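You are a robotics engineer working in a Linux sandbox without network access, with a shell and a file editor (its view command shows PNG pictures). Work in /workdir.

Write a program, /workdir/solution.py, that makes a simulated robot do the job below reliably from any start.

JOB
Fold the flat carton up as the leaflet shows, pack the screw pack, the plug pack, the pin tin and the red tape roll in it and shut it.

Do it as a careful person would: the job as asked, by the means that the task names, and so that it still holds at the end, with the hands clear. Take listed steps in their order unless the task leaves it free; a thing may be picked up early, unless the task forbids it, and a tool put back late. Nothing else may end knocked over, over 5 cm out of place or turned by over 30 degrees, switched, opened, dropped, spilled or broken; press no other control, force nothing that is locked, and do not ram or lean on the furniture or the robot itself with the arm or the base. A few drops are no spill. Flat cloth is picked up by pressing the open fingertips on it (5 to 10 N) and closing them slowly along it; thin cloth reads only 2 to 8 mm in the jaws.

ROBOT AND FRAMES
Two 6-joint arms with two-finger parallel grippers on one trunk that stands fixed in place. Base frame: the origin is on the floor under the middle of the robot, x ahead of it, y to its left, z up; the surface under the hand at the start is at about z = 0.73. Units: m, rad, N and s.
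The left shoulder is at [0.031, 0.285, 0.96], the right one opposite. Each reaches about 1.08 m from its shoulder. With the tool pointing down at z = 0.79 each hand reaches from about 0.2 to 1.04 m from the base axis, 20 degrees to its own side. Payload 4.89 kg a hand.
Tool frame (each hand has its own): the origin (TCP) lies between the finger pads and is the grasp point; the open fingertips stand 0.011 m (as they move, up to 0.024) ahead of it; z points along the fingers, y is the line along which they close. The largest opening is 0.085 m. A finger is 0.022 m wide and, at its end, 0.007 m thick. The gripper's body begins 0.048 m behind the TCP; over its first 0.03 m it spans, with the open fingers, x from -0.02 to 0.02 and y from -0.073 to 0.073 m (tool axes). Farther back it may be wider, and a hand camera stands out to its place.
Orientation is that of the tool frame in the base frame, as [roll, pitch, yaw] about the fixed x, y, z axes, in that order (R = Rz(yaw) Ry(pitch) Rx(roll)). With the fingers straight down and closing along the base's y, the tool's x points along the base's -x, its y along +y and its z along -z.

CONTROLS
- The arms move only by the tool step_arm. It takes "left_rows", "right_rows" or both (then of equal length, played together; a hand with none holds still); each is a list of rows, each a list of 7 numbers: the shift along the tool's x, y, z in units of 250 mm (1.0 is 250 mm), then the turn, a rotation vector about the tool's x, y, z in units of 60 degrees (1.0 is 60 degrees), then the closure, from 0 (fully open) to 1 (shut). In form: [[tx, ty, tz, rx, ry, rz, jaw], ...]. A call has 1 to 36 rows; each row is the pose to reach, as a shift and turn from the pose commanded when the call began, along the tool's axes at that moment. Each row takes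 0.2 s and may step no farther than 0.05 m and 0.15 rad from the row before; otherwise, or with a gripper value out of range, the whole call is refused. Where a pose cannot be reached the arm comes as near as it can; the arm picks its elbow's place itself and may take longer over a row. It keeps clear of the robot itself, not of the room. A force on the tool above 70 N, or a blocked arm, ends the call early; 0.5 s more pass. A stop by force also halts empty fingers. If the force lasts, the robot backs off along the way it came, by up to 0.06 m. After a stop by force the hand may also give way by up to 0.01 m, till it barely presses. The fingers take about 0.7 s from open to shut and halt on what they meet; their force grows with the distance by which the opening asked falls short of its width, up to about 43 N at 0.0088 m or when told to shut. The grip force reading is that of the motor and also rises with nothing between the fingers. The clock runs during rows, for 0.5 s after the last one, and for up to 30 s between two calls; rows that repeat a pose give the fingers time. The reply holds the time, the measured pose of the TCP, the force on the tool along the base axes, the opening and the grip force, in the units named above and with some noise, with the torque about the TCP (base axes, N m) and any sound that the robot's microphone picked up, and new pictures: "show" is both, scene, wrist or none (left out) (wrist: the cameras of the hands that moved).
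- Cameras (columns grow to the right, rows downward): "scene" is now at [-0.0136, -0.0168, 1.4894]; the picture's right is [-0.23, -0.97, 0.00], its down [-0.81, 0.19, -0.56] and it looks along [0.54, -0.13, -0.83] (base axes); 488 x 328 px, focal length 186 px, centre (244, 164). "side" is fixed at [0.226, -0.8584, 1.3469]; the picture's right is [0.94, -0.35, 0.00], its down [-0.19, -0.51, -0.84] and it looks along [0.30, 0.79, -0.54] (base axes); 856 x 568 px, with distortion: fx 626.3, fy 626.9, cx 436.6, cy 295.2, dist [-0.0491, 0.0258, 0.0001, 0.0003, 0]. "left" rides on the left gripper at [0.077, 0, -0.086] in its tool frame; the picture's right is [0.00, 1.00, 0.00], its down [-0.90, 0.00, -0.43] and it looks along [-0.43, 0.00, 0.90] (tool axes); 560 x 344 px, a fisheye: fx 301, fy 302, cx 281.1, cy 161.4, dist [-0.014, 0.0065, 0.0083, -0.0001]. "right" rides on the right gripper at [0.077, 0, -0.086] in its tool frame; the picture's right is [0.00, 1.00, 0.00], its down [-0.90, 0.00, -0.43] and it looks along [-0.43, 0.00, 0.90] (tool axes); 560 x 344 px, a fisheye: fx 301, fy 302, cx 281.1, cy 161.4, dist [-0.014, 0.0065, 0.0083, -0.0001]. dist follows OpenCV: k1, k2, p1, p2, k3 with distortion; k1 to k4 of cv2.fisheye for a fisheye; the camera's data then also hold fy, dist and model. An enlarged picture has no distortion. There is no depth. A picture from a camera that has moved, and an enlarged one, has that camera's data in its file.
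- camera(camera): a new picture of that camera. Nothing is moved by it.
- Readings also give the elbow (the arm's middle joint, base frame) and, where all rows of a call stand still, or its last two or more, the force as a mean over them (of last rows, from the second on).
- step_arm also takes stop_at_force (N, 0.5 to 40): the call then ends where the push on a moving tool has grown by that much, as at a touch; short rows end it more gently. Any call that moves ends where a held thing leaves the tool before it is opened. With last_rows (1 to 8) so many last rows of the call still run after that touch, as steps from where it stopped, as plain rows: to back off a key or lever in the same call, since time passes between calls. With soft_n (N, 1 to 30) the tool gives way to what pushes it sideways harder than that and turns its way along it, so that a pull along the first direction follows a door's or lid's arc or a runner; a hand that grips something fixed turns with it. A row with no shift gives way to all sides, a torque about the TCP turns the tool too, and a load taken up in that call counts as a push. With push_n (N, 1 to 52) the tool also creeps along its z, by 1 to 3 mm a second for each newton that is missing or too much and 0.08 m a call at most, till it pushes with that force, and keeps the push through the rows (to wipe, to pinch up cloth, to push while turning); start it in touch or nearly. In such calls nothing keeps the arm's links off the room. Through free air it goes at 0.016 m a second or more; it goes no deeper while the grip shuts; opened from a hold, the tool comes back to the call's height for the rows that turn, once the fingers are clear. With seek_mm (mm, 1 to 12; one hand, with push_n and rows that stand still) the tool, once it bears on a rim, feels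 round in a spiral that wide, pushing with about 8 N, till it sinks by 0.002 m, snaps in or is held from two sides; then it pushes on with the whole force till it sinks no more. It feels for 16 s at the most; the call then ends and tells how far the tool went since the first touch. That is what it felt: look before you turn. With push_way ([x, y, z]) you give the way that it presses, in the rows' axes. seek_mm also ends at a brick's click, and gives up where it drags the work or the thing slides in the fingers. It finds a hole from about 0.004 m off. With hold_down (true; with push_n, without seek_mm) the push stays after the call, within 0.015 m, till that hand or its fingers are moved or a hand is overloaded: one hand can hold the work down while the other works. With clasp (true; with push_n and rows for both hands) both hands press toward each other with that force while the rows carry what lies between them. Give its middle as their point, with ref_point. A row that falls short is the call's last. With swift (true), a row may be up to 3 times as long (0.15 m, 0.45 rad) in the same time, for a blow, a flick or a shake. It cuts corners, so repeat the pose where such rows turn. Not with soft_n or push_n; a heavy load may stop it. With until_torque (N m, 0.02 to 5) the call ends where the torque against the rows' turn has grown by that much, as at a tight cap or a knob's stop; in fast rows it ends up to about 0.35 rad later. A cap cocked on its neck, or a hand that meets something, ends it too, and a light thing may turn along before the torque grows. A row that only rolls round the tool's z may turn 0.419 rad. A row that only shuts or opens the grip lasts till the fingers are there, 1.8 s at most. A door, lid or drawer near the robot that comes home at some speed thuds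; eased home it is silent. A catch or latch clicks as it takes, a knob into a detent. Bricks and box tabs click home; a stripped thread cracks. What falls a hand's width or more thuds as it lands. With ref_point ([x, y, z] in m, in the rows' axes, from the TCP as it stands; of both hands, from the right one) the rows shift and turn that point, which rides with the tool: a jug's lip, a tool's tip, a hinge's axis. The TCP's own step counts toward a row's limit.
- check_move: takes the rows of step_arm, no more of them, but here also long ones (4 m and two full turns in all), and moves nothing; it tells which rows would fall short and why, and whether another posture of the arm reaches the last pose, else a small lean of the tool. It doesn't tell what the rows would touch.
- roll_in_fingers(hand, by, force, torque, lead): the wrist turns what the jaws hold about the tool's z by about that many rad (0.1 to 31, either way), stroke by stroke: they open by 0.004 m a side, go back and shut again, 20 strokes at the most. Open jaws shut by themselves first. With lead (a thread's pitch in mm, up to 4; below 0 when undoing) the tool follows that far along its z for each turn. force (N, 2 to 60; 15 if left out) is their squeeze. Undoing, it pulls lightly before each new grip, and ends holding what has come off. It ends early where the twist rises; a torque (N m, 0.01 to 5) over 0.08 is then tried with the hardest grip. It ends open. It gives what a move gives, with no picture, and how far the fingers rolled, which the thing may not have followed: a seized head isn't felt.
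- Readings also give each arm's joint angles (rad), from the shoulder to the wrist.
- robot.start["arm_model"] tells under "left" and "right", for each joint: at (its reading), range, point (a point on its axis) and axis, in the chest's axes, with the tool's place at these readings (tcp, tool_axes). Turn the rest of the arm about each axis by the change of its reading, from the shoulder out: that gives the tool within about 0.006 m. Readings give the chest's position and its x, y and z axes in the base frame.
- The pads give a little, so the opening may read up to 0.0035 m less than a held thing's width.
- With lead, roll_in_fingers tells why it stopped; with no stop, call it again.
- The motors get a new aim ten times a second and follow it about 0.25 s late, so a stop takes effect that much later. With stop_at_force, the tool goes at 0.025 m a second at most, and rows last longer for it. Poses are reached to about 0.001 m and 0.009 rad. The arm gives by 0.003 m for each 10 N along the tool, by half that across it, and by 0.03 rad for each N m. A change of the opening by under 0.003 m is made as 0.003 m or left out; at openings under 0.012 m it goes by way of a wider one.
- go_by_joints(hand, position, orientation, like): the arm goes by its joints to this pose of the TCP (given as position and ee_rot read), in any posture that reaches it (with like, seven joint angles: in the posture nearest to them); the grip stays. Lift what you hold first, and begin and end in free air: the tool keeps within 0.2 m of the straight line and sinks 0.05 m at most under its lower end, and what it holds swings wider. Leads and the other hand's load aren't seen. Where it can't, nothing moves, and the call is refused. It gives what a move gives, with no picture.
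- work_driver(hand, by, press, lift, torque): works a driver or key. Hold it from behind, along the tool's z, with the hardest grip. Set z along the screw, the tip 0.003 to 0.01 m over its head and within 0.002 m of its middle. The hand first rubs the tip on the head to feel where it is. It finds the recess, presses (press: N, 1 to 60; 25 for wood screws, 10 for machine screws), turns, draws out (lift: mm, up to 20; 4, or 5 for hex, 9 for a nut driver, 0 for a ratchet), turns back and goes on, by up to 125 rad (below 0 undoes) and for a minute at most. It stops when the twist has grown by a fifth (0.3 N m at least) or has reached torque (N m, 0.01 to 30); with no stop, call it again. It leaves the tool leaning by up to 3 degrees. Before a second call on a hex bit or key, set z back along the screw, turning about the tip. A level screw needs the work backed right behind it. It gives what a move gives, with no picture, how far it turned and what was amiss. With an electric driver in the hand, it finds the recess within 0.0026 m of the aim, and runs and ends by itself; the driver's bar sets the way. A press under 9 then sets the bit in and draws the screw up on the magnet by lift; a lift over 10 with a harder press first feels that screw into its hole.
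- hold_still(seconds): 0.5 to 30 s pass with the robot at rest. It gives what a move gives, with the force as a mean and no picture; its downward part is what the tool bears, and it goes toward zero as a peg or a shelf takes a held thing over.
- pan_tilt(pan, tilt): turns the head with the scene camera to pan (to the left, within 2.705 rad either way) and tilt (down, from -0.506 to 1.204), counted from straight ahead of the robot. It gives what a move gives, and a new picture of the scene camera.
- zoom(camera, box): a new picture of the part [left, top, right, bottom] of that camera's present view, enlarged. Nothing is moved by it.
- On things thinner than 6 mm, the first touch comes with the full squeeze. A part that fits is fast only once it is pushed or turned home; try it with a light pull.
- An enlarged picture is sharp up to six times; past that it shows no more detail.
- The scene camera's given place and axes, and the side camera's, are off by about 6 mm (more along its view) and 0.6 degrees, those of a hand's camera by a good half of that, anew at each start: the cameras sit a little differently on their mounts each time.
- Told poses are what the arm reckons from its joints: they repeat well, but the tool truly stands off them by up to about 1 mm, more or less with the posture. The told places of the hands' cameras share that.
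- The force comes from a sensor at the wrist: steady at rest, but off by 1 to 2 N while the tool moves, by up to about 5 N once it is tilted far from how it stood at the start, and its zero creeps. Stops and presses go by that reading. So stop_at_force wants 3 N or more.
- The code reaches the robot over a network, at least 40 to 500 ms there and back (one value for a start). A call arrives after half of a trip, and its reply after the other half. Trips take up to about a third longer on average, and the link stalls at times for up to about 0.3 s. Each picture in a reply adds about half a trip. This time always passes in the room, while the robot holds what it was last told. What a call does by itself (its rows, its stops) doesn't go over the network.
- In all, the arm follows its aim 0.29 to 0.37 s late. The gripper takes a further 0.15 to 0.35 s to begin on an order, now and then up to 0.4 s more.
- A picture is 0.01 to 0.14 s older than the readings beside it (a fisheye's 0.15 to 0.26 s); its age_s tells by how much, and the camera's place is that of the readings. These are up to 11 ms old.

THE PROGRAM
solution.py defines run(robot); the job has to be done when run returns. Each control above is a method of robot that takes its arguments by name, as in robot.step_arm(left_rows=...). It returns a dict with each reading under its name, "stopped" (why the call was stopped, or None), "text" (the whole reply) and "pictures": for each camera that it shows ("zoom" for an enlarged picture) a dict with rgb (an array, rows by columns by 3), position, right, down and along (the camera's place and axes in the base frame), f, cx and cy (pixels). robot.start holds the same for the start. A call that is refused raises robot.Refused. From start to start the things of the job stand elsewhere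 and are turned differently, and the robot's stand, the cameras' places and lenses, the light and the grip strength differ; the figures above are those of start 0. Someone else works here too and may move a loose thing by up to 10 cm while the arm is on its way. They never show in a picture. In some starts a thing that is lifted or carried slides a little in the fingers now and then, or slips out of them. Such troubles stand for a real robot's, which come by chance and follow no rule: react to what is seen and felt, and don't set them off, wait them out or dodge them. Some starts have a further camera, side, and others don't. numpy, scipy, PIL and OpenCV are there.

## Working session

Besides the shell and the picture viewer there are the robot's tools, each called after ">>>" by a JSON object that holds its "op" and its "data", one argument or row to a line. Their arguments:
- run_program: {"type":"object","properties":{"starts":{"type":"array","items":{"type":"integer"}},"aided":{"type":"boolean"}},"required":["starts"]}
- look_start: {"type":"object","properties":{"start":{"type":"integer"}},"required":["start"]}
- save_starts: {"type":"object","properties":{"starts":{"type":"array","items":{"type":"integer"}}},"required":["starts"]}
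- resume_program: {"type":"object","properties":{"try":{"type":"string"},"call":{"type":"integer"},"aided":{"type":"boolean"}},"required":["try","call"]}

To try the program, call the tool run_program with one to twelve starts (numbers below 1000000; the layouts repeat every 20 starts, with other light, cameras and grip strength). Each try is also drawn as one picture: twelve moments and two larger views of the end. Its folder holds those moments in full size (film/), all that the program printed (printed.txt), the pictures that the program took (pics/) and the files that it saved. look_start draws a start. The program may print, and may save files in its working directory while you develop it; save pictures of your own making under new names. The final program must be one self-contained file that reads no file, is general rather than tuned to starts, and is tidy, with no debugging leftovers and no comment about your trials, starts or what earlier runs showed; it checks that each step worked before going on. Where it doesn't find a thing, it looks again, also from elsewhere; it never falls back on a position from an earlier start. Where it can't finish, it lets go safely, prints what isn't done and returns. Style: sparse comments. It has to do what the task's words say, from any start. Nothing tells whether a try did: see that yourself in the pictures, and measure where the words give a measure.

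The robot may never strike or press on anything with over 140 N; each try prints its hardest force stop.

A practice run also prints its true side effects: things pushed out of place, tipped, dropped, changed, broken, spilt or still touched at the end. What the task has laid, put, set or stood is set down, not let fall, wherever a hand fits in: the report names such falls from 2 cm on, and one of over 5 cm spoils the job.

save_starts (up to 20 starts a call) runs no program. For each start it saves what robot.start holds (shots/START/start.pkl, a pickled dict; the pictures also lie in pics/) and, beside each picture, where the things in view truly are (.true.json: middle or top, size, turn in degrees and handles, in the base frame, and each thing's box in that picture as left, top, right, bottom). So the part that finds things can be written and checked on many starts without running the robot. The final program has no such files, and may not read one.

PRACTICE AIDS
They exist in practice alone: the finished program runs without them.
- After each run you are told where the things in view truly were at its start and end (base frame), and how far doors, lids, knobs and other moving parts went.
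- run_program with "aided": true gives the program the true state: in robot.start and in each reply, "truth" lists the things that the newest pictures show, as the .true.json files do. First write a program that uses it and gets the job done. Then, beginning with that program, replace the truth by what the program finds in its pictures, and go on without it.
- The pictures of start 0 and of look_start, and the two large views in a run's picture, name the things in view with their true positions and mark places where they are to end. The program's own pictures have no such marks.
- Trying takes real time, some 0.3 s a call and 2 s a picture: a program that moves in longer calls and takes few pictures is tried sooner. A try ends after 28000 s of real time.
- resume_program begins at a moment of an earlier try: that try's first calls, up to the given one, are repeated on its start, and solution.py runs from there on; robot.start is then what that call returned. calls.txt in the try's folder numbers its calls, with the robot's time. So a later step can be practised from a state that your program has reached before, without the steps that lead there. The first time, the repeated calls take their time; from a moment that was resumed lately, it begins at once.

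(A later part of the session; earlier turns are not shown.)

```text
truly, at the start (base frame, m): flat carton middle [0.622, 0.014, 0.743], turned -177.0 degrees; screw pack middle [0.792, 0.316, 0.752], turned -107.0 degrees; flat carton inside top [0.622, 0.013, 0.745], turned -177.0 degrees; plug pack middle [0.661, 0.405, 0.749], turned 74.0 degrees; pin tin middle [0.814, -0.297, 0.751], turned 162.0 degrees; red tape roll middle [0.655, -0.367, 0.751], turned -39.0 degrees; flat carton left lid wing middle [0.735, -0.186, 0.743], turned to 0.0 degrees (shut 90.0, open 0.0); flat carton lid middle [0.633, -0.189, 0.743], turned to 0.0 degrees (shut 90.0, open 0.0); flat carton lid flap middle [0.639, -0.283, 0.743], turned to 0.0 degrees (shut 90.0, open 0.0); flat carton left back ear middle [0.739, -0.083, 0.743], turned to 0.0 degrees (shut 90.0, open 0.0); flat carton back wall middle [0.628, -0.09, 0.743], turned to -0.0 degrees (shut 90.0, open 0.0); flat carton right lid wing middle [0.533, -0.198, 0.743], turned to 0.0 degrees (shut 90.0, open 0.0); flat carton inner wall middle [0.612, 0.175, 0.743], turned to 0.0 degrees (shut 90.0, open 0.0); flat carton board middle [0.657, -0.009, 0.736], turned -87.0 degrees; flat carton right back ear middle [0.516, -0.096, 0.743], turned to 0.0 degrees (shut 90.0, open 0.0); flat carton wall top middle [0.614, 0.147, 0.743], turned to -0.0 degrees (shut 90.0, open 0.0)
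truly, at the end (base frame, m): flat carton middle [0.622, 0.014, 0.743], turned -177.0 degrees; screw pack middle [0.792, 0.316, 0.752], turned -107.0 degrees; flat carton inside top [0.622, 0.013, 0.745], turned -177.0 degrees; plug pack middle [0.661, 0.405, 0.749], turned 74.0 degrees; pin tin middle [0.814, -0.297, 0.751], turned 162.0 degrees; red tape roll middle [0.655, -0.367, 0.751], turned -39.0 degrees; flat carton lid flap middle [0.639, -0.283, 0.743], turned to 0.0 degrees (shut 90.0, open 0.0); flat carton lid middle [0.633, -0.189, 0.743], turned to 0.0 degrees (shut 90.0, open 0.0); flat carton left lid wing middle [0.735, -0.186, 0.743], turned to 0.0 degrees (shut 90.0, open 0.0); flat carton right lid wing middle [0.533, -0.198, 0.743], turned to 0.0 degrees (shut 90.0, open 0.0); flat carton inner wall middle [0.612, 0.175, 0.743], turned to 0.0 degrees (shut 90.0, open 0.0); flat carton wall top middle [0.614, 0.147, 0.743], turned to -0.0 degrees (shut 90.0, open 0.0); flat carton back wall middle [0.628, -0.09, 0.743], turned to -0.0 degrees (shut 90.0, open 0.0); flat carton left front ear middle [0.727, 0.126, 0.743], turned to -0.0 degrees (shut 90.0, open 0.0); flat carton front wall middle [0.616, 0.119, 0.743], turned to -0.0 degrees (shut 90.0, open 0.0); flat carton left back ear middle [0.739, -0.083, 0.743], turned to 0.0 degrees (shut 90.0, open 0.0)
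truly, parts that move: flat carton left lid wing turns from 90 (shut) to 0 (open) degrees: 0 at the start, 0 to 0 on the way, 0 at the end; flat carton lid turns from 90 (shut) to 0 (open) degrees: 0 at the start, 0 to 0 on the way, 0 at the end; flat carton lid flap turns from 90 (shut) to 0 (open) degrees: 0 at the start, 0 to 0 on the way, 0 at the end; flat carton left back ear turns from 90 (shut) to 0 (open) degrees: 0 at the start, 0 to 0 on the way, 0 at the end; flat carton back wall turns from 90 (shut) to 0 (open) degrees: -0 at the start, -0 to -0 on the way, -0 at the end; flat carton right lid wing turns from 90 (shut) to 0 (open) degrees: 0 at the start, 0 to 0 on the way, 0 at the end; flat carton inner wall turns from 90 (shut) to 0 (open) degrees: 0 at the start, 0 to 0 on the way, 0 at the end; flat carton right back ear turns from 90 (shut) to 0 (open) degrees: 0 at the start, 0 to 0 on the way, 0 at the end
    truth: C=[0.622, 0.014],-177.0
[look] t=2.2 rt=4 stop=None
    l p=[ 553.4  169.7 1059.6] err=[0.  0.1 0.1] rerr=[ 0.2 -0.2 -0.2] F=[0.4, 1.7, 0.7] gap=85.1 gf=0.1
    r p=[ 551.  -170.  1059.8] err=[-0.4 -0.1  0.3] rerr=[-0.  -0.3  0.1] F=[0.5, 0.4, 0.3] gap=85.1 gf=0.0
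[look] t=6.2 rt=7 stop=None
    l p=[614.4 157.3 882.8] err=[-0.5  0.1 -0.2] rerr=[ 0.  -0.1 -0. ] F=[-0.4, -0.2, 0.5] gap=85.1 gf=0.1
    r p=[ 636.9 -257.1  883.3] err=[ 0.6 -0.1  0.3] rerr=[-0.1  0.2  0. ] F=[-0.2, 0.4, 2.4] gap=85.1 gf=0.1
[look] t=10.1 rt=10 stop=None
    l p=[590.   91.9 913.4] err=[-0.2 -0.2 -0.1] rerr=[0.3 0.1 0.2] F=[0.0, 0.5, -0.1] gap=85.1 gf=0.1
    r p=[ 604.2 -206.7  913. ] err=[0.1 0.4 0.2] rerr=[-0.1  0.1  0.2] F=[0.0, 0.1, 0.0] gap=85.1 gf=0.2
[look] t=13.6 rt=13 stop=None
    l p=[824.8 315.6 881.4] err=[-0.6 -0.  -0.1] rerr=[-0.1 -0.  -0.1] F=[0.6, 1.2, 0.7] gap=85.1 gf=0.1
    r p=[ 844.1 -297.3  880.7] err=[-1.3 -0.4  0.2] rerr=[ 0.  -0.3  0.1] F=[0.1, 0.7, 0.0] gap=85.1 gf=0.0
[look] t=17.3 rt=16 stop=None
    l p=[791.7 316.  851.6] err=[-0.3  0.  -0.4] rerr=[-0.1 -0.   0. ] F=[0.4, 0.5, 0.3] gap=85.1 gf=0.0
    r p=[ 814.4 -297.   851. ] err=[0.4 0.  0. ] rerr=[-0.2  0.1  0.2] F=[-0.4, -0.2, 0.1] gap=85.1 gf=0.1
[look] t=20.8 rt=20 stop=None
    l p=[693.8 404.3 878.2] err=[-0.6 -0.3 -0.3] rerr=[ 0.1 -0.1 -0. ] F=[0.5, 1.1, 0.8] gap=85.1 gf=0.1
    r p=[ 686.3 -366.7  880.6] err=[-0.1  0.2  0.1] rerr=[ 0.  -0.  -0.1] F=[0.9, 1.1, -0.3] gap=85.1 gf=0.1
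[look] t=24.3 rt=23 stop=None
    l p=[660.6 404.7 848.8] err=[-0.4 -0.3 -0.2] rerr=[-0.2 -0.   0.1] F=[0.2, -0.1, 0.5] gap=85.1 gf=0.0
    r p=[ 655.2 -366.8  851.4] err=[0.2 0.2 0.4] rerr=[ 0.2 -0.  -0.1] F=[-0.2, 0.1, -0.3] gap=85.1 gf=0.1

start 10: the program ran to its end; ended at 23 s after 7 calls; force stops 0; side effects: none; picture: runs/039_start10/film.png
truly, at the start (base frame, m): flat carton middle [0.573, 0.092, 0.743], turned -180.0 degrees; screw pack middle [0.623, 0.333, 0.752], turned 131.0 degrees; flat carton inside top [0.573, 0.09, 0.745], turned -180.0 degrees; plug pack middle [0.662, 0.436, 0.748], turned -85.0 degrees; pin tin middle [0.59, -0.277, 0.751], turned 165.0 degrees; red tape roll middle [0.603, -0.39, 0.748], turned -169.0 degrees; flat carton lid flap middle [0.573, -0.206, 0.743], turned to 0.0 degrees (shut 90.0, open 0.0); flat carton right lid wing middle [0.472, -0.115, 0.743], turned to 0.0 degrees (shut 90.0, open 0.0); flat carton lid middle [0.573, -0.112, 0.743], turned to 0.0 degrees (shut 90.0, open 0.0); flat carton left lid wing middle [0.674, -0.115, 0.743], turned to 0.0 degrees (shut 90.0, open 0.0); flat carton inner wall middle [0.573, 0.252, 0.743], turned to 0.0 degrees (shut 90.0, open 0.0); flat carton back wall middle [0.573, -0.013, 0.743], turned to -0.0 degrees (shut 90.0, open 0.0); flat carton right back ear middle [0.462, -0.012, 0.743], turned to 0.0 degrees (shut 90.0, open 0.0); flat carton wall top middle [0.573, 0.224, 0.743], turned to 0.0 degrees (shut 90.0, open 0.0); flat carton front wall middle [0.573, 0.196, 0.743], turned to -0.0 degrees (shut 90.0, open 0.0); flat carton left front ear middle [0.685, 0.197, 0.743], turned to -0.0 degrees (shut 90.0, open 0.0)
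truly, at the end (base frame, m): flat carton middle [0.573, 0.092, 0.743], turned -180.0 degrees; screw pack middle [0.623, 0.333, 0.752], turned 131.0 degrees; flat carton inside top [0.573, 0.09, 0.745], turned -180.0 degrees; plug pack middle [0.662, 0.436, 0.748], turned -85.0 degrees; pin tin middle [0.59, -0.277, 0.751], turned 165.0 degrees; red tape roll middle [0.603, -0.39, 0.748], turned -169.0 degrees; flat carton lid flap middle [0.573, -0.206, 0.743], turned to 0.0 degrees (shut 90.0, open 0.0); flat carton inner wall middle [0.573, 0.252, 0.743], turned to 0.0 degrees (shut 90.0, open 0.0); flat carton wall top middle [0.573, 0.224, 0.743], turned to 0.0 degrees (shut 90.0, open 0.0); flat carton left front ear middle [0.685, 0.197, 0.743], turned to -0.0 degrees (shut 90.0, open 0.0); flat carton front wall middle [0.573, 0.196, 0.743], turned to -0.0 degrees (shut 90.0, open 0.0); flat carton lid middle [0.573, -0.112, 0.743], turned to 0.0 degrees (shut 90.0, open 0.0); flat carton left lid wing middle [0.674, -0.115, 0.743], turned to 0.0 degrees (shut 90.0, open 0.0); flat carton right lid wing middle [0.472, -0.115, 0.743], turned to 0.0 degrees (shut 90.0, open 0.0); flat carton right front ear middle [0.461, 0.197, 0.743], turned to -0.0 degrees (shut 90.0, open 0.0); flat carton left side middle [0.685, 0.092, 0.743], turned to 0.0 degrees (shut 90.0, open 0.0)
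truly, parts that move: flat carton lid flap turns from 90 (shut) to 0 (open) degrees: 0 at the start, 0 to 0 on the way, 0 at the end; flat carton right lid wing turns from 90 (shut) to 0 (open) degrees: 0 at the start, 0 to 0 on the way, 0 at the end; flat carton lid turns from 90 (shut) to 0 (open) degrees: 0 at the start, 0 to 0 on the way, 0 at the end; flat carton left lid wing turns from 90 (shut) to 0 (open) degrees: 0 at the start, 0 to 0 on the way, 0 at the end; flat carton inner wall turns from 90 (shut) to 0 (open) degrees: 0 at the start, 0 to 0 on the way, 0 at the end; flat carton back wall turns from 90 (shut) to 0 (open) degrees: -0 at the start, -0 to -0 on the way, -0 at the end; flat carton right back ear turns from 90 (shut) to 0 (open) degrees: 0 at the start, 0 to 0 on the way, 0 at the end; flat carton wall top turns from 90 (shut) to 0 (open) degrees: 0 at the start, 0 to 0 on the way, 0 at the end
    truth: C=[0.573, 0.092],-180.0
[look] t=2.4 rt=3 stop=None
    l p=[ 551.7  170.2 1059.8] err=[-0.5  0.2 -0.3] rerr=[ 0.  -0.2 -0.2] F=[0.1, 0.4, 0.3] gap=85.2 gf=0.0
    r p=[ 552.  -170.9 1059.2] err=[-0.6  0.   0.2] rerr=[-0.1 -0.1  0.1] F=[0.6, -0.7, -2.2] gap=85.2 gf=0.1
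[look] t=6.3 rt=6 stop=None
    l p=[572.7 234.3 883.3] err=[-0.3  0.1 -0.3] rerr=[-0.2  0.   0. ] F=[0.0, 0.1, 1.0] gap=85.2 gf=0.1
    r p=[ 572.4 -180.2  883.1] err=[0.3 0.4 0.6] rerr=[ 0.1 -0.2  0.1] F=[-0.8, -0.5, -0.4] gap=85.2 gf=0.1
[look] t=10.3 rt=9 stop=None
    l p=[544.3 172.  913.3] err=[ 0.3 -0.  -0.4] rerr=[-0.1  0.   0. ] F=[-0.1, 0.1, 0.0] gap=85.2 gf=0.1
    r p=[ 544.9 -128.4  913. ] err=[0.1 0.5 0.2] rerr=[ 0.2 -0.  -0. ] F=[0.7, -0.8, -1.4] gap=85.2 gf=0.1
[look] t=12.8 rt=12 stop=None
    l p=[655.3 333.  881.6] err=[ 0.1 -0.  -0.5] rerr=[0.1 0.  0.1] F=[-0.2, 0.0, 0.6] gap=85.2 gf=0.0
    r p=[ 623.2 -278.1  880.1] err=[ 0.6 -0.2  0.1] rerr=[ 0.  -0.2 -0.1] F=[0.1, -0.3, -2.5] gap=85.2 gf=0.1
[look] t=15.7 rt=15 stop=None
    l p=[622.6 332.6 851.9] err=[-0.4 -0.4 -0.1] rerr=[-0.1 -0.1  0.1] F=[0.1, -0.4, 0.3] gap=85.2 gf=0.1
    r p=[ 590.2 -277.2  851.1] err=[ 0.2 -0.2  0.1] rerr=[ 0.  -0.2 -0.1] F=[0.4, -0.1, -0.9] gap=85.2 gf=0.0
[look] t=18.6 rt=17 stop=None
    l p=[693.9 435.8 878.2] err=[-0.3 -0.2  0.1] rerr=[ 0.2  0.2 -0.1] F=[-0.2, -0.1, 0.7] gap=85.2 gf=0.2
    r p=[ 635.6 -391.   877.1] err=[-0.  -0.1  0.1] rerr=[ 0.   0.1 -0.2] F=[0.0, -0.5, -2.0] gap=85.2 gf=0.1
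[look] t=22.3 rt=20 stop=None
    l p=[662.1 435.7 848. ] err=[ 0.1 -0.3  0. ] rerr=[-0.   0.1 -0.2] F=[0.0, -0.2, 0.5] gap=85.2 gf=0.1
    r p=[ 603.1 -389.9  848.4] err=[0.1 0.1 0.4] rerr=[ 0.2 -0.2  0. ] F=[0.1, -0.5, -0.2] gap=85.2 gf=0.0

start 13: the program ran to its end; ended at 22 s after 7 calls; force stops 0; side effects: none; picture: runs/039_start13/film.png
truly, at the start (base frame, m): flat carton middle [0.457, 0.064, 0.743], turned 179.0 degrees; screw pack middle [0.607, 0.357, 0.752], turned 15.0 degrees; flat carton inside top [0.457, 0.062, 0.745], turned 179.0 degrees; plug pack middle [0.486, 0.356, 0.752], turned 134.0 degrees; pin tin middle [0.566, -0.425, 0.747], turned -158.0 degrees; red tape roll middle [0.491, -0.37, 0.751], turned 164.0 degrees; flat carton leaflet middle [0.764, -0.077, 0.863], turned -90.0 degrees; flat carton left lid wing middle [0.553, -0.145, 0.743], turned to 0.0 degrees (shut 90.0, open 0.0); flat carton left front ear middle [0.571, 0.166, 0.743], turned to -0.0 degrees (shut 90.0, open 0.0); flat carton lid flap middle [0.45, -0.234, 0.743], turned to 0.0 degrees (shut 90.0, open 0.0); flat carton inner wall middle [0.461, 0.224, 0.743], turned to 0.0 degrees (shut 90.0, open 0.0); flat carton wall top middle [0.46, 0.196, 0.743], turned to 0.0 degrees (shut 90.0, open 0.0); flat carton left back ear middle [0.566, -0.043, 0.743], turned to 0.0 degrees (shut 90.0, open 0.0); flat carton lid middle [0.452, -0.139, 0.743], turned to 0.0 degrees (shut 90.0, open 0.0); flat carton front wall middle [0.459, 0.168, 0.743], turned to -0.0 degrees (shut 90.0, open 0.0); flat carton left side middle [0.569, 0.061, 0.743], turned to 0.0 degrees (shut 90.0, open 0.0)
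truly, at the end (base frame, m): flat carton middle [0.457, 0.064, 0.743], turned 179.0 degrees; screw pack middle [0.607, 0.357, 0.752], turned 15.0 degrees; flat carton inside top [0.457, 0.062, 0.745], turned 179.0 degrees; plug pack middle [0.486, 0.356, 0.752], turned 134.0 degrees; pin tin middle [0.566, -0.425, 0.747], turned -158.0 degrees; red tape roll middle [0.491, -0.37, 0.751], turned 164.0 degrees; flat carton inner wall middle [0.461, 0.224, 0.743], turned to 0.0 degrees (shut 90.0, open 0.0); flat carton lid flap middle [0.45, -0.234, 0.743], turned to 0.0 degrees (shut 90.0, open 0.0); flat carton wall top middle [0.46, 0.196, 0.743], turned to 0.0 degrees (shut 90.0, open 0.0); flat carton front wall middle [0.459, 0.168, 0.743], turned to -0.0 degrees (shut 90.0, open 0.0); flat carton left front ear middle [0.571, 0.166, 0.743], turned to -0.0 degrees (shut 90.0, open 0.0); flat carton right front ear middle [0.348, 0.172, 0.743], turned to -0.0 degrees (shut 90.0, open 0.0); flat carton left lid wing middle [0.553, -0.145, 0.743], turned to 0.0 degrees (shut 90.0, open 0.0); flat carton lid middle [0.452, -0.139, 0.743], turned to 0.0 degrees (shut 90.0, open 0.0); flat carton right lid wing middle [0.351, -0.14, 0.743], turned to 0.0 degrees (shut 90.0, open 0.0); flat carton left side middle [0.569, 0.061, 0.743], turned to 0.0 degrees (shut 90.0, open 0.0)
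truly, parts that move: flat carton left lid wing turns from 90 (shut) to 0 (open) degrees: 0 at the start, 0 to 0 on the way, 0 at the end; flat carton left front ear turns from 90 (shut) to 0 (open) degrees: -0 at the start, -0 to -0 on the way, -0 at the end; flat carton lid flap turns from 90 (shut) to 0 (open) degrees: 0 at the start, 0 to 0 on the way, 0 at the end; flat carton inner wall turns from 90 (shut) to 0 (open) degrees: 0 at the start, 0 to 0 on the way, 0 at the end; flat carton wall top turns from 90 (shut) to 0 (open) degrees: 0 at the start, 0 to 0 on the way, 0 at the end; flat carton left back ear turns from 90 (shut) to 0 (open) degrees: 0 at the start, 0 to 0 on the way, 0 at the end; flat carton lid turns from 90 (shut) to 0 (open) degrees: 0 at the start, 0 to 0 on the way, 0 at the end; flat carton front wall turns from 90 (shut) to 0 (open) degrees: -0 at the start, -0 to -0 on the way, -0 at the end
    truth: C=[0.457, 0.064],179.0
[look] t=2.2 rt=3 stop=None
    l p=[ 552.9  169.9 1059.9] err=[-0.1  0.4  0.3] rerr=[-0.3 -0.1 -0.1] F=[-0.5, 1.4, 0.7] gap=85.2 gf=0.1
    r p=[ 551.4 -169.4 1059.7] err=[0.1 0.2 0.2] rerr=[-0.3 -0.2 -0.1] F=[0.3, -1.2, 0.0] gap=85.2 gf=0.2
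[look] t=6.2 rt=7 stop=None
    l p=[460.1 207.1 883. ] err=[ 0.1  0.1 -0.1] rerr=[-0.2 -0.   0.1] F=[-0.8, -1.1, 0.1] gap=85.2 gf=0.0
    r p=[ 452.3 -206.8  882.6] err=[-0.3  0.5 -0.4] rerr=[ 0.   0.1 -0. ] F=[-0.3, -0.8, 1.5] gap=85.2 gf=0.0
[look] t=10.2 rt=10 stop=None
    l p=[430.2 144.  913.1] err=[-0.2  0.  -0.4] rerr=[-0.1 -0.2  0.1] F=[0.0, 0.3, 0.3] gap=85.2 gf=0.0
    r p=[ 424.  -154.7  912.7] err=[ 0.4  0.4 -0.1] rerr=[ 0.2 -0.1 -0.1] F=[0.5, -1.0, 0.6] gap=85.2 gf=0.0
[look] t=13.4 rt=13 stop=None
    l p=[640.1 356.4 881.1] err=[ 0.1 -0.1 -0.5] rerr=[-0.3  0.  -0.2] F=[-0.8, 1.4, 0.8] gap=85.2 gf=0.0
    r p=[ 597.  -424.8  875.9] err=[-0.3 -0.2 -0.6] rerr=[-0.1  0.1 -0.2] F=[-0.9, -1.5, 0.0] gap=85.2 gf=0.1
[look] t=16.0 rt=16 stop=None
    l p=[607.3 356.8 851.9] err=[ 0.3 -0.2 -0.1] rerr=[-0.1  0.1  0.1] F=[0.1, -0.7, -0.1] gap=85.2 gf=0.0
    r p=[ 565.6 -424.9  847.2] err=[-0.4  0.1  0.2] rerr=[-0.1 -0.  -0.1] F=[1.3, -0.7, 0.4] gap=85.2 gf=0.1
[look] t=18.6 rt=19 stop=None
    l p=[519.4 355.5 882.2] err=[ 0.4 -0.   0.6] rerr=[ 0.1 -0.   0.2] F=[-0.4, 1.7, 0.9] gap=85.2 gf=0.1
    r p=[ 522.2 -369.3  880.5] err=[-0.1  0.3  0. ] rerr=[-0.2 -0.2  0.3] F=[0.4, -1.7, -0.3] gap=85.2 gf=0.0
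[look] t=21.6 rt=23 stop=None
    l p=[485.8 355.9 851.7] err=[-0.2 -0.1 -0.3] rerr=[-0.1 -0.2 -0.1] F=[0.0, 0.2, -0.1] gap=85.2 gf=0.1
    r p=[ 491.  -369.6  850.7] err=[ 0.   0.4 -0.3] rerr=[-0.1  0.1 -0.3] F=[0.4, 0.2, 0.2] gap=85.2 gf=0.1

start 16: the program ran to its end; ended at 20 s after 7 calls; force stops 0; side effects: none; picture: runs/039_start16/film.png
truly, at the start (base frame, m): flat carton middle [0.521, 0.135, 0.743], turned -174.0 degrees; screw pack middle [0.43, 0.398, 0.752], turned 161.0 degrees; flat carton inside top [0.522, 0.133, 0.745], turned -174.0 degrees; plug pack middle [0.604, 0.384, 0.752], turned -118.0 degrees; pin tin middle [0.687, -0.279, 0.749], turned 142.0 degrees; red tape roll middle [0.495, -0.289, 0.751], turned 18.0 degrees; flat carton left front ear middle [0.621, 0.251, 0.743], turned to -0.0 degrees (shut 90.0, open 0.0); flat carton lid middle [0.544, -0.067, 0.743], turned to 0.0 degrees (shut 90.0, open 0.0); flat carton lid flap middle [0.554, -0.161, 0.743], turned to 0.0 degrees (shut 90.0, open 0.0); flat carton inner wall middle [0.504, 0.294, 0.743], turned to 0.0 degrees (shut 90.0, open 0.0); flat carton right lid wing middle [0.444, -0.082, 0.743], turned to 0.0 degrees (shut 90.0, open 0.0); flat carton left lid wing middle [0.645, -0.059, 0.743], turned to 0.0 degrees (shut 90.0, open 0.0); flat carton wall top middle [0.507, 0.267, 0.743], turned to -0.0 degrees (shut 90.0, open 0.0); flat carton front wall middle [0.51, 0.238, 0.743], turned to -0.0 degrees (shut 90.0, open 0.0); flat carton back wall middle [0.533, 0.031, 0.743], turned to -0.0 degrees (shut 90.0, open 0.0); flat carton board middle [0.504, 0.024, 0.736], turned -87.0 degrees
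truly, at the end (base frame, m): flat carton middle [0.521, 0.135, 0.743], turned -174.0 degrees; screw pack middle [0.43, 0.398, 0.752], turned 161.0 degrees; flat carton inside top [0.522, 0.133, 0.745], turned -174.0 degrees; plug pack middle [0.604, 0.384, 0.752], turned -118.0 degrees; pin tin middle [0.687, -0.279, 0.749], turned 142.0 degrees; red tape roll middle [0.495, -0.289, 0.751], turned 18.0 degrees; flat carton left front ear middle [0.621, 0.251, 0.743], turned to -0.0 degrees (shut 90.0, open 0.0); flat carton inner wall middle [0.504, 0.294, 0.743], turned to 0.0 degrees (shut 90.0, open 0.0); flat carton lid flap middle [0.554, -0.161, 0.743], turned to 0.0 degrees (shut 90.0, open 0.0); flat carton wall top middle [0.507, 0.267, 0.743], turned to -0.0 degrees (shut 90.0, open 0.0); flat carton front wall middle [0.51, 0.238, 0.743], turned to -0.0 degrees (shut 90.0, open 0.0); flat carton right lid wing middle [0.444, -0.082, 0.743], turned to 0.0 degrees (shut 90.0, open 0.0); flat carton lid middle [0.544, -0.067, 0.743], turned to 0.0 degrees (shut 90.0, open 0.0); flat carton left side middle [0.632, 0.147, 0.743], turned to 0.0 degrees (shut 90.0, open 0.0); flat carton right front ear middle [0.399, 0.227, 0.743], turned to -0.0 degrees (shut 90.0, open 0.0); flat carton left lid wing middle [0.645, -0.059, 0.743], turned to 0.0 degrees (shut 90.0, open 0.0)
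truly, parts that move: flat carton left front ear turns from 90 (shut) to 0 (open) degrees: -0 at the start, -0 to -0 on the way, -0 at the end; flat carton lid turns from 90 (shut) to 0 (open) degrees: 0 at the start, 0 to 0 on the way, 0 at the end; flat carton lid flap turns from 90 (shut) to 0 (open) degrees: 0 at the start, 0 to 0 on the way, 0 at the end; flat carton inner wall turns from 90 (shut) to 0 (open) degrees: 0 at the start, 0 to 0 on the way, 0 at the end; flat carton right lid wing turns from 90 (shut) to 0 (open) degrees: 0 at the start, 0 to 0 on the way, 0 at the end; flat carton left lid wing turns from 90 (shut) to 0 (open) degrees: 0 at the start, 0 to 0 on the way, 0 at the end; flat carton wall top turns from 90 (shut) to 0 (open) degrees: -0 at the start, -0 to -0 on the way, -0 at the end; flat carton front wall turns from 90 (shut) to 0 (open) degrees: -0 at the start, -0 to -0 on the way, -0 at the end
    truth: C=[0.521, 0.135],-174.0
[look] t=2.1 rt=3 stop=None
    l p=[ 552.3  171.  1060.3] err=[-0.   0.5  0.5] rerr=[ 0.2 -0.3 -0.1] F=[-1.0, 0.6, 0.5] gap=85.2 gf=0.0
    r p=[ 552.2 -170.  1059.9] err=[-0.1  0.4  0.8] rerr=[ 0.2 -0.2 -0.1] F=[-0.1, -1.0, -0.2] gap=85.2 gf=0.2
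[look] t=5.7 rt=7 stop=None
    l p=[505.4 276.4 883.5] err=[-0.2 -0.1  0.2] rerr=[-0.3  0.2  0.1] F=[-0.4, -0.8, 1.0] gap=85.2 gf=0.0
    r p=[ 548.6 -136.5  883.2] err=[-0.4 -0.6  0.6] rerr=[-0.1  0.1  0. ] F=[0.8, -2.0, 0.5] gap=85.2 gf=0.1
[look] t=9.3 rt=10 stop=None
    l p=[484.1 212.3 914. ] err=[0.1 0.2 0.5] rerr=[ 0.1  0.  -0.1] F=[0.0, 0.0, -0.2] gap=85.2 gf=0.1
    r p=[515.8 -87.5 913. ] err=[ 0.1 -0.3  0.2] rerr=[0.1 0.1 0. ] F=[0.0, -0.2, 0.0] gap=85.2 gf=0.1
[look] t=11.9 rt=12 stop=None
    l p=[462.4 398.3 881.6] err=[ 0.1 -0.2 -0.2] rerr=[-0.1 -0.3  0.1] F=[-1.1, 0.4, 0.3] gap=85.2 gf=0.1
    r p=[ 719.9 -279.7  878.2] err=[ 0.6 -0.3  0.1] rerr=[-0.1  0.   0.2] F=[-0.2, -0.5, 0.0] gap=85.2 gf=0.0
[look] t=14.3 rt=15 stop=None
    l p=[430.  398.  852.1] err=[0.  0.  0.1] rerr=[ 0.2  0.  -0.3] F=[0.0, 0.2, -0.1] gap=85.2 gf=0.0
    r p=[ 686.8 -278.9  849.5] err=[-0.2  0.1  0.5] rerr=[0.1 0.1 0.1] F=[-0.1, -1.1, 0.2] gap=85.2 gf=0.0
[look] t=16.7 rt=17 stop=None
    l p=[636.3 384.5 881.6] err=[-0.  -0.  -0.2] rerr=[-0.  -0.1  0. ] F=[-1.2, 0.4, 0.2] gap=85.2 gf=0.1
    r p=[ 527.1 -289.3  880.7] err=[-0.2  0.1  0.6] rerr=[ 0.1 -0.1 -0. ] F=[0.3, -0.5, -0.1] gap=85.2 gf=0.1
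[look] t=19.7 rt=21 stop=None
    l p=[603.9 384.1 852.3] err=[-0.1  0.1  0.3] rerr=[0.1 0.  0.2] F=[-0.1, 0.0, 0.0] gap=85.2 gf=0.1
    r p=[ 495.1 -289.4  851.7] err=[ 0.1 -0.4  0.7] rerr=[ 0.2 -0.   0. ] F=[0.1, -1.3, 0.0] gap=85.2 gf=0.1

start 18: the program ran to its end; ended at 20 s after 7 calls; force stops 0; side effects: none; picture: runs/039_start18/film.png
truly, at the start (base frame, m): flat carton middle [0.504, 0.033, 0.743], turned -179.0 degrees; screw pack middle [0.679, 0.339, 0.749], turned 163.0 degrees; flat carton inside top [0.505, 0.032, 0.745], turned -179.0 degrees; plug pack middle [0.487, 0.374, 0.748], turned 176.0 degrees; pin tin middle [0.689, -0.3, 0.749], turned -137.0 degrees; red tape roll middle [0.46, -0.355, 0.751], turned 24.0 degrees; flat carton lid flap middle [0.512, -0.264, 0.743], turned to 0.0 degrees (shut 90.0, open 0.0); flat carton left lid wing middle [0.611, -0.17, 0.743], turned to 0.0 degrees (shut 90.0, open 0.0); flat carton lid middle [0.51, -0.17, 0.743], turned to 0.0 degrees (shut 90.0, open 0.0); flat carton right lid wing middle [0.409, -0.176, 0.743], turned to 0.0 degrees (shut 90.0, open 0.0); flat carton left back ear middle [0.619, -0.067, 0.743], turned to 0.0 degrees (shut 90.0, open 0.0); flat carton back wall middle [0.507, -0.071, 0.743], turned to -0.0 degrees (shut 90.0, open 0.0); flat carton board middle [0.516, -0.038, 0.736], turned -89.0 degrees; flat carton leaflet middle [0.81, -0.034, 0.863], turned -88.0 degrees; flat carton right back ear middle [0.396, -0.073, 0.743], turned to 0.0 degrees (shut 90.0, open 0.0); flat carton left front ear middle [0.613, 0.141, 0.743], turned to -0.0 degrees (shut 90.0, open 0.0)
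truly, at the end (base frame, m): flat carton middle [0.504, 0.033, 0.743], turned -179.0 degrees; screw pack middle [0.679, 0.339, 0.749], turned 163.0 degrees; flat carton inside top [0.505, 0.032, 0.745], turned -179.0 degrees; plug pack middle [0.487, 0.374, 0.748], turned 176.0 degrees; pin tin middle [0.689, -0.3, 0.749], turned -137.0 degrees; red tape roll middle [0.46, -0.355, 0.751], turned 24.0 degrees; flat carton lid flap middle [0.512, -0.264, 0.743], turned to 0.0 degrees (shut 90.0, open 0.0); flat carton inner wall middle [0.5, 0.194, 0.743], turned to 0.0 degrees (shut 90.0, open 0.0); flat carton right lid wing middle [0.409, -0.176, 0.743], turned to 0.0 degrees (shut 90.0, open 0.0); flat carton lid middle [0.51, -0.17, 0.743], turned to 0.0 degrees (shut 90.0, open 0.0); flat carton wall top middle [0.501, 0.166, 0.743], turned to 0.0 degrees (shut 90.0, open 0.0); flat carton front wall middle [0.502, 0.138, 0.743], turned to -0.0 degrees (shut 90.0, open 0.0); flat carton left lid wing middle [0.611, -0.17, 0.743], turned to 0.0 degrees (shut 90.0, open 0.0); flat carton right front ear middle [0.39, 0.135, 0.743], turned to -0.0 degrees (shut 90.0, open 0.0); flat carton left front ear middle [0.613, 0.141, 0.743], turned to -0.0 degrees (shut 90.0, open 0.0); flat carton back wall middle [0.507, -0.071, 0.743], turned to -0.0 degrees (shut 90.0, open 0.0)
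truly, parts that move: flat carton lid flap turns from 90 (shut) to 0 (open) degrees: 0 at the start, 0 to 0 on the way, 0 at the end; flat carton left lid wing turns from 90 (shut) to 0 (open) degrees: 0 at the start, 0 to 0 on the way, 0 at the end; flat carton lid turns from 90 (shut) to 0 (open) degrees: 0 at the start, 0 to 0 on the way, 0 at the end; flat carton right lid wing turns from 90 (shut) to 0 (open) degrees: 0 at the start, 0 to 0 on the way, 0 at the end; flat carton left back ear turns from 90 (shut) to 0 (open) degrees: 0 at the start, 0 to 0 on the way, 0 at the end; flat carton back wall turns from 90 (shut) to 0 (open) degrees: -0 at the start, -0 to -0 on the way, -0 at the end; flat carton right back ear turns from 90 (shut) to 0 (open) degrees: 0 at the start, 0 to 0 on the way, 0 at the end; flat carton left front ear turns from 90 (shut) to 0 (open) degrees: -0 at the start, -0 to -0 on the way, -0 at the end
    truth: C=[0.504, 0.033],-179.0
[look] t=2.2 rt=3 stop=None
    l p=[ 553.2  170.6 1061.5] err=[ 0.1  0.3 -0. ] rerr=[-0.1  0.   0. ] F=[-1.4, -0.5, 0.6] gap=85.3 gf=0.0
    r p=[ 551.7 -170.3 1060. ] err=[-0.1  0.4  0.3] rerr=[-0.1  0.   0.1] F=[2.7, 1.6, -0.4] gap=85.3 gf=0.0
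[look] t=5.9 rt=6 stop=None
    l p=[500.4 175.6 885.2] err=[-0.8 -0.4  0.2] rerr=[-0.  -0.  -0.2] F=[-0.5, 1.3, -0.3] gap=85.3 gf=0.0
    r p=[ 507.6 -238.4  883.5] err=[-0.4  0.3  0.3] rerr=[0.1 0.  0.3] F=[1.2, 0.9, -0.5] gap=85.3 gf=0.1
[look] t=9.6 rt=10 stop=None
    l p=[473.8 113.1 915.4] err=[-0.1  0.3  0.1] rerr=[ 0.1 -0.2  0. ] F=[0.1, 0.5, 0.3] gap=85.3 gf=0.1
    r p=[ 478.5 -188.5  913.2] err=[-0.1 -0.3  0.1] rerr=[-0.1  0.1 -0.2] F=[0.6, -0.4, -0.4] gap=85.3 gf=0.0
[look] t=12.4 rt=13 stop=None
    l p=[711.5 339.5 880.2] err=[-0.6  0.2 -0.3] rerr=[-0.1 -0.1 -0. ] F=[-1.7, -0.3, 0.9] gap=85.3 gf=0.0
    r p=[ 720.3 -300.8  878.5] err=[-0.5 -0.1 -0.2] rerr=[-0.2  0.   0. ] F=[2.4, 2.3, -0.6] gap=85.3 gf=0.1
[look] t=15.1 rt=16 stop=None
    l p=[678.9 338.6 849.3] err=[-0.1 -0.4  0.3] rerr=[-0.1  0.  -0.1] F=[0.7, 0.4, -0.3] gap=85.3 gf=0.1
    r p=[ 688.9 -299.9  849.5] err=[-0.1  0.1  0.5] rerr=[-0.3  0.2  0.1] F=[0.3, 0.1, -0.1] gap=85.3 gf=0.0
[look] t=17.8 rt=20 stop=None
    l p=[519.9 373.9 879.3] err=[-0.2 -0.4 -0.2] rerr=[ 0.1  0.  -0. ] F=[-1.2, -0.8, 0.7] gap=85.3 gf=0.0
    r p=[ 491.9 -355.4  881.1] err=[0.1 0.3 0.4] rerr=[-0.1 -0.  -0. ] F=[2.1, 2.0, -0.2] gap=85.3 gf=0.0
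[look] t=20.1 rt=22 stop=None
    l p=[487.1 373.6 848.2] err=[ 0.1 -0.4  0.2] rerr=[-0.1  0.1  0.2] F=[-0.1, 0.2, 0.5] gap=85.3 gf=0.0
    r p=[ 459.8 -355.2  851.9] err=[-0.2 -0.2  0.9] rerr=[-0.2 -0.2 -0.2] F=[0.0, 0.0, -0.1] gap=85.3 gf=0.1

start 19: the program ran to its end; ended at 25 s after 7 calls; force stops 0; side effects: none; picture: runs/039_start19/film.png
truly, at the start (base frame, m): flat carton middle [0.486, -0.125, 0.743], turned -3.0 degrees; screw pack middle [0.498, 0.26, 0.752], turned -108.0 degrees; flat carton inside top [0.486, -0.124, 0.745], turned -3.0 degrees; plug pack middle [0.59, 0.36, 0.752], turned 68.0 degrees; pin tin middle [0.624, -0.333, 0.751], turned 38.0 degrees; red tape roll middle [0.513, -0.385, 0.751], turned -146.0 degrees; flat carton inner wall middle [0.476, -0.286, 0.743], turned to 0.0 degrees (shut 90.0, open 0.0); flat carton wall top middle [0.478, -0.258, 0.743], turned to -0.0 degrees (shut 90.0, open 0.0); flat carton front wall middle [0.48, -0.229, 0.743], turned to -0.0 degrees (shut 90.0, open 0.0); flat carton right front ear middle [0.591, -0.236, 0.743], turned to -0.0 degrees (shut 90.0, open 0.0); flat carton left front ear middle [0.368, -0.224, 0.743], turned to -0.0 degrees (shut 90.0, open 0.0); flat carton lid flap middle [0.502, 0.172, 0.743], turned to 0.0 degrees (shut 90.0, open 0.0); flat carton right side middle [0.597, -0.132, 0.743], turned to -0.0 degrees (shut 90.0, open 0.0); flat carton lid middle [0.497, 0.078, 0.743], turned to 0.0 degrees (shut 90.0, open 0.0); flat carton right lid wing middle [0.598, 0.075, 0.743], turned to 0.0 degrees (shut 90.0, open 0.0); flat carton left side middle [0.374, -0.119, 0.743], turned to -0.0 degrees (shut 90.0, open 0.0)
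truly, at the end (base frame, m): flat carton middle [0.486, -0.125, 0.743], turned -3.0 degrees; screw pack middle [0.498, 0.26, 0.752], turned -108.0 degrees; flat carton inside top [0.486, -0.124, 0.745], turned -3.0 degrees; plug pack middle [0.59, 0.36, 0.752], turned 68.0 degrees; pin tin middle [0.624, -0.333, 0.751], turned 38.0 degrees; red tape roll middle [0.513, -0.385, 0.751], turned -146.0 degrees; flat carton inner wall middle [0.476, -0.286, 0.743], turned to 0.0 degrees (shut 90.0, open 0.0); flat carton wall top middle [0.478, -0.258, 0.743], turned to -0.0 degrees (shut 90.0, open 0.0); flat carton front wall middle [0.48, -0.229, 0.743], turned to -0.0 degrees (shut 90.0, open 0.0); flat carton right front ear middle [0.591, -0.236, 0.743], turned to -0.0 degrees (shut 90.0, open 0.0); flat carton lid flap middle [0.502, 0.172, 0.743], turned to 0.0 degrees (shut 90.0, open 0.0); flat carton left front ear middle [0.368, -0.224, 0.743], turned to -0.0 degrees (shut 90.0, open 0.0); flat carton right side middle [0.597, -0.132, 0.743], turned to -0.0 degrees (shut 90.0, open 0.0); flat carton right lid wing middle [0.598, 0.075, 0.743], turned to 0.0 degrees (shut 90.0, open 0.0); flat carton lid middle [0.497, 0.078, 0.743], turned to 0.0 degrees (shut 90.0, open 0.0); flat carton left side middle [0.374, -0.119, 0.743], turned to -0.0 degrees (shut 90.0, open 0.0)
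truly, parts that move: flat carton inner wall turns from 90 (shut) to 0 (open) degrees: 0 at the start, 0 to 0 on the way, 0 at the end; flat carton wall top turns from 90 (shut) to 0 (open) degrees: -0 at the start, -0 to -0 on the way, -0 at the end; flat carton front wall turns from 90 (shut) to 0 (open) degrees: -0 at the start, -0 to -0 on the way, -0 at the end; flat carton right front ear turns from 90 (shut) to 0 (open) degrees: -0 at the start, -0 to -0 on the way, -0 at the end; flat carton left front ear turns from 90 (shut) to 0 (open) degrees: -0 at the start, -0 to -0 on the way, -0 at the end; flat carton lid flap turns from 90 (shut) to 0 (open) degrees: 0 at the start, 0 to 0 on the way, 0 at the end; flat carton right side turns from 90 (shut) to 0 (open) degrees: -0 at the start, -0 to -0 on the way, -0 at the end; flat carton lid turns from 90 (shut) to 0 (open) degrees: 0 at the start, 0 to 0 on the way, 0 at the end
    truth: C=[0.486, -0.125],-3.0
[look] t=2.2 rt=4 stop=None
    l p=[ 553.   170.  1059.7] err=[-0.3 -0.1  0.4] rerr=[-0.  -0.2 -0.1] F=[0.1, -0.3, 0.8] gap=85.1 gf=0.2
    r p=[ 551.2 -170.1 1059. ] err=[-0.1 -0.3 -0.5] rerr=[-0.3 -0.  -0. ] F=[-0.4, 0.3, 1.0] gap=85.1 gf=0.1
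[look] t=6.4 rt=7 stop=None
    l p=[500.  147.4 883.3] err=[-0.2 -0.5  0.5] rerr=[-0.  -0.1 -0.2] F=[-0.2, 0.1, 0.9] gap=85.1 gf=0.0
    r p=[ 478.8 -266.5  883.3] err=[ 0.  -0.4  0.3] rerr=[-0.  0. -0.] F=[0.4, 0.6, 0.8] gap=85.1 gf=0.0
[look] t=10.5 rt=11 stop=None
    l p=[469.5  95.8 913.6] err=[-0.4 -0.4  0.3] rerr=[-0.1 -0.2 -0.1] F=[-0.4, 0.3, 0.1] gap=85.1 gf=0.0
    r p=[ 452.2 -203.4  912.5] err=[-0.1 -0.3 -0.2] rerr=[-0.2  0.1 -0.1] F=[0.3, 0.5, 0.1] gap=85.1 gf=0.0
[look] t=13.5 rt=14 stop=None
    l p=[531.2 259.8 881.7] err=[-0.1 -0.3  0.4] rerr=[-0.  -0.1  0.1] F=[0.3, -0.8, 0.8] gap=85.1 gf=0.1
    r p=[ 655.6 -333.7  880.1] err=[ 0.3 -0.9 -0.4] rerr=[ 0.  -0.  -0.1] F=[-0.2, 0.9, 0.6] gap=85.1 gf=0.1
[look] t=17.3 rt=17 stop=None
    l p=[497.8 259.6 852.2] err=[-0.2 -0.4  0.2] rerr=[0.1 0.1 0.1] F=[0.4, 0.7, 0.1] gap=85.1 gf=0.1
    r p=[ 624.2 -333.3  851. ] err=[ 0.2 -0.3  0. ] rerr=[-0.1  0.  -0.1] F=[1.0, 0.6, -0.2] gap=85.1 gf=0.1
[look] t=21.0 rt=21 stop=None
    l p=[623.6 359.9 881.3] err=[ 0.3 -0.2  0. ] rerr=[ 0.1  0.1 -0.1] F=[-0.4, -0.9, -0.1] gap=85.1 gf=0.0
    r p=[ 544.3 -384.9  880.5] err=[-0.  -0.1  0. ] rerr=[ 0.1  0.1 -0.3] F=[0.2, 0.4, 0.5] gap=85.1 gf=0.1
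[look] t=24.5 rt=24 stop=None
    l p=[589.7 359.3 852.4] err=[-0.3 -0.7  0.4] rerr=[-0.1  0.  -0.1] F=[0.5, 0.6, 0.0] gap=85.1 gf=0.1
    r p=[ 513.1 -384.8  851.1] err=[0.1 0.2 0.1] rerr=[-0.2 -0.1  0. ] F=[0.7, 0.2, -0.1] gap=85.1 gf=0.0
```

```bash
cd /workdir; ls runs | tail -12
```

```text
037_start0
038_start0
039_start1
039_start10
039_start13
039_start16
039_start18
039_start19
039_start2
039_start3
039_start4
039_start8
```

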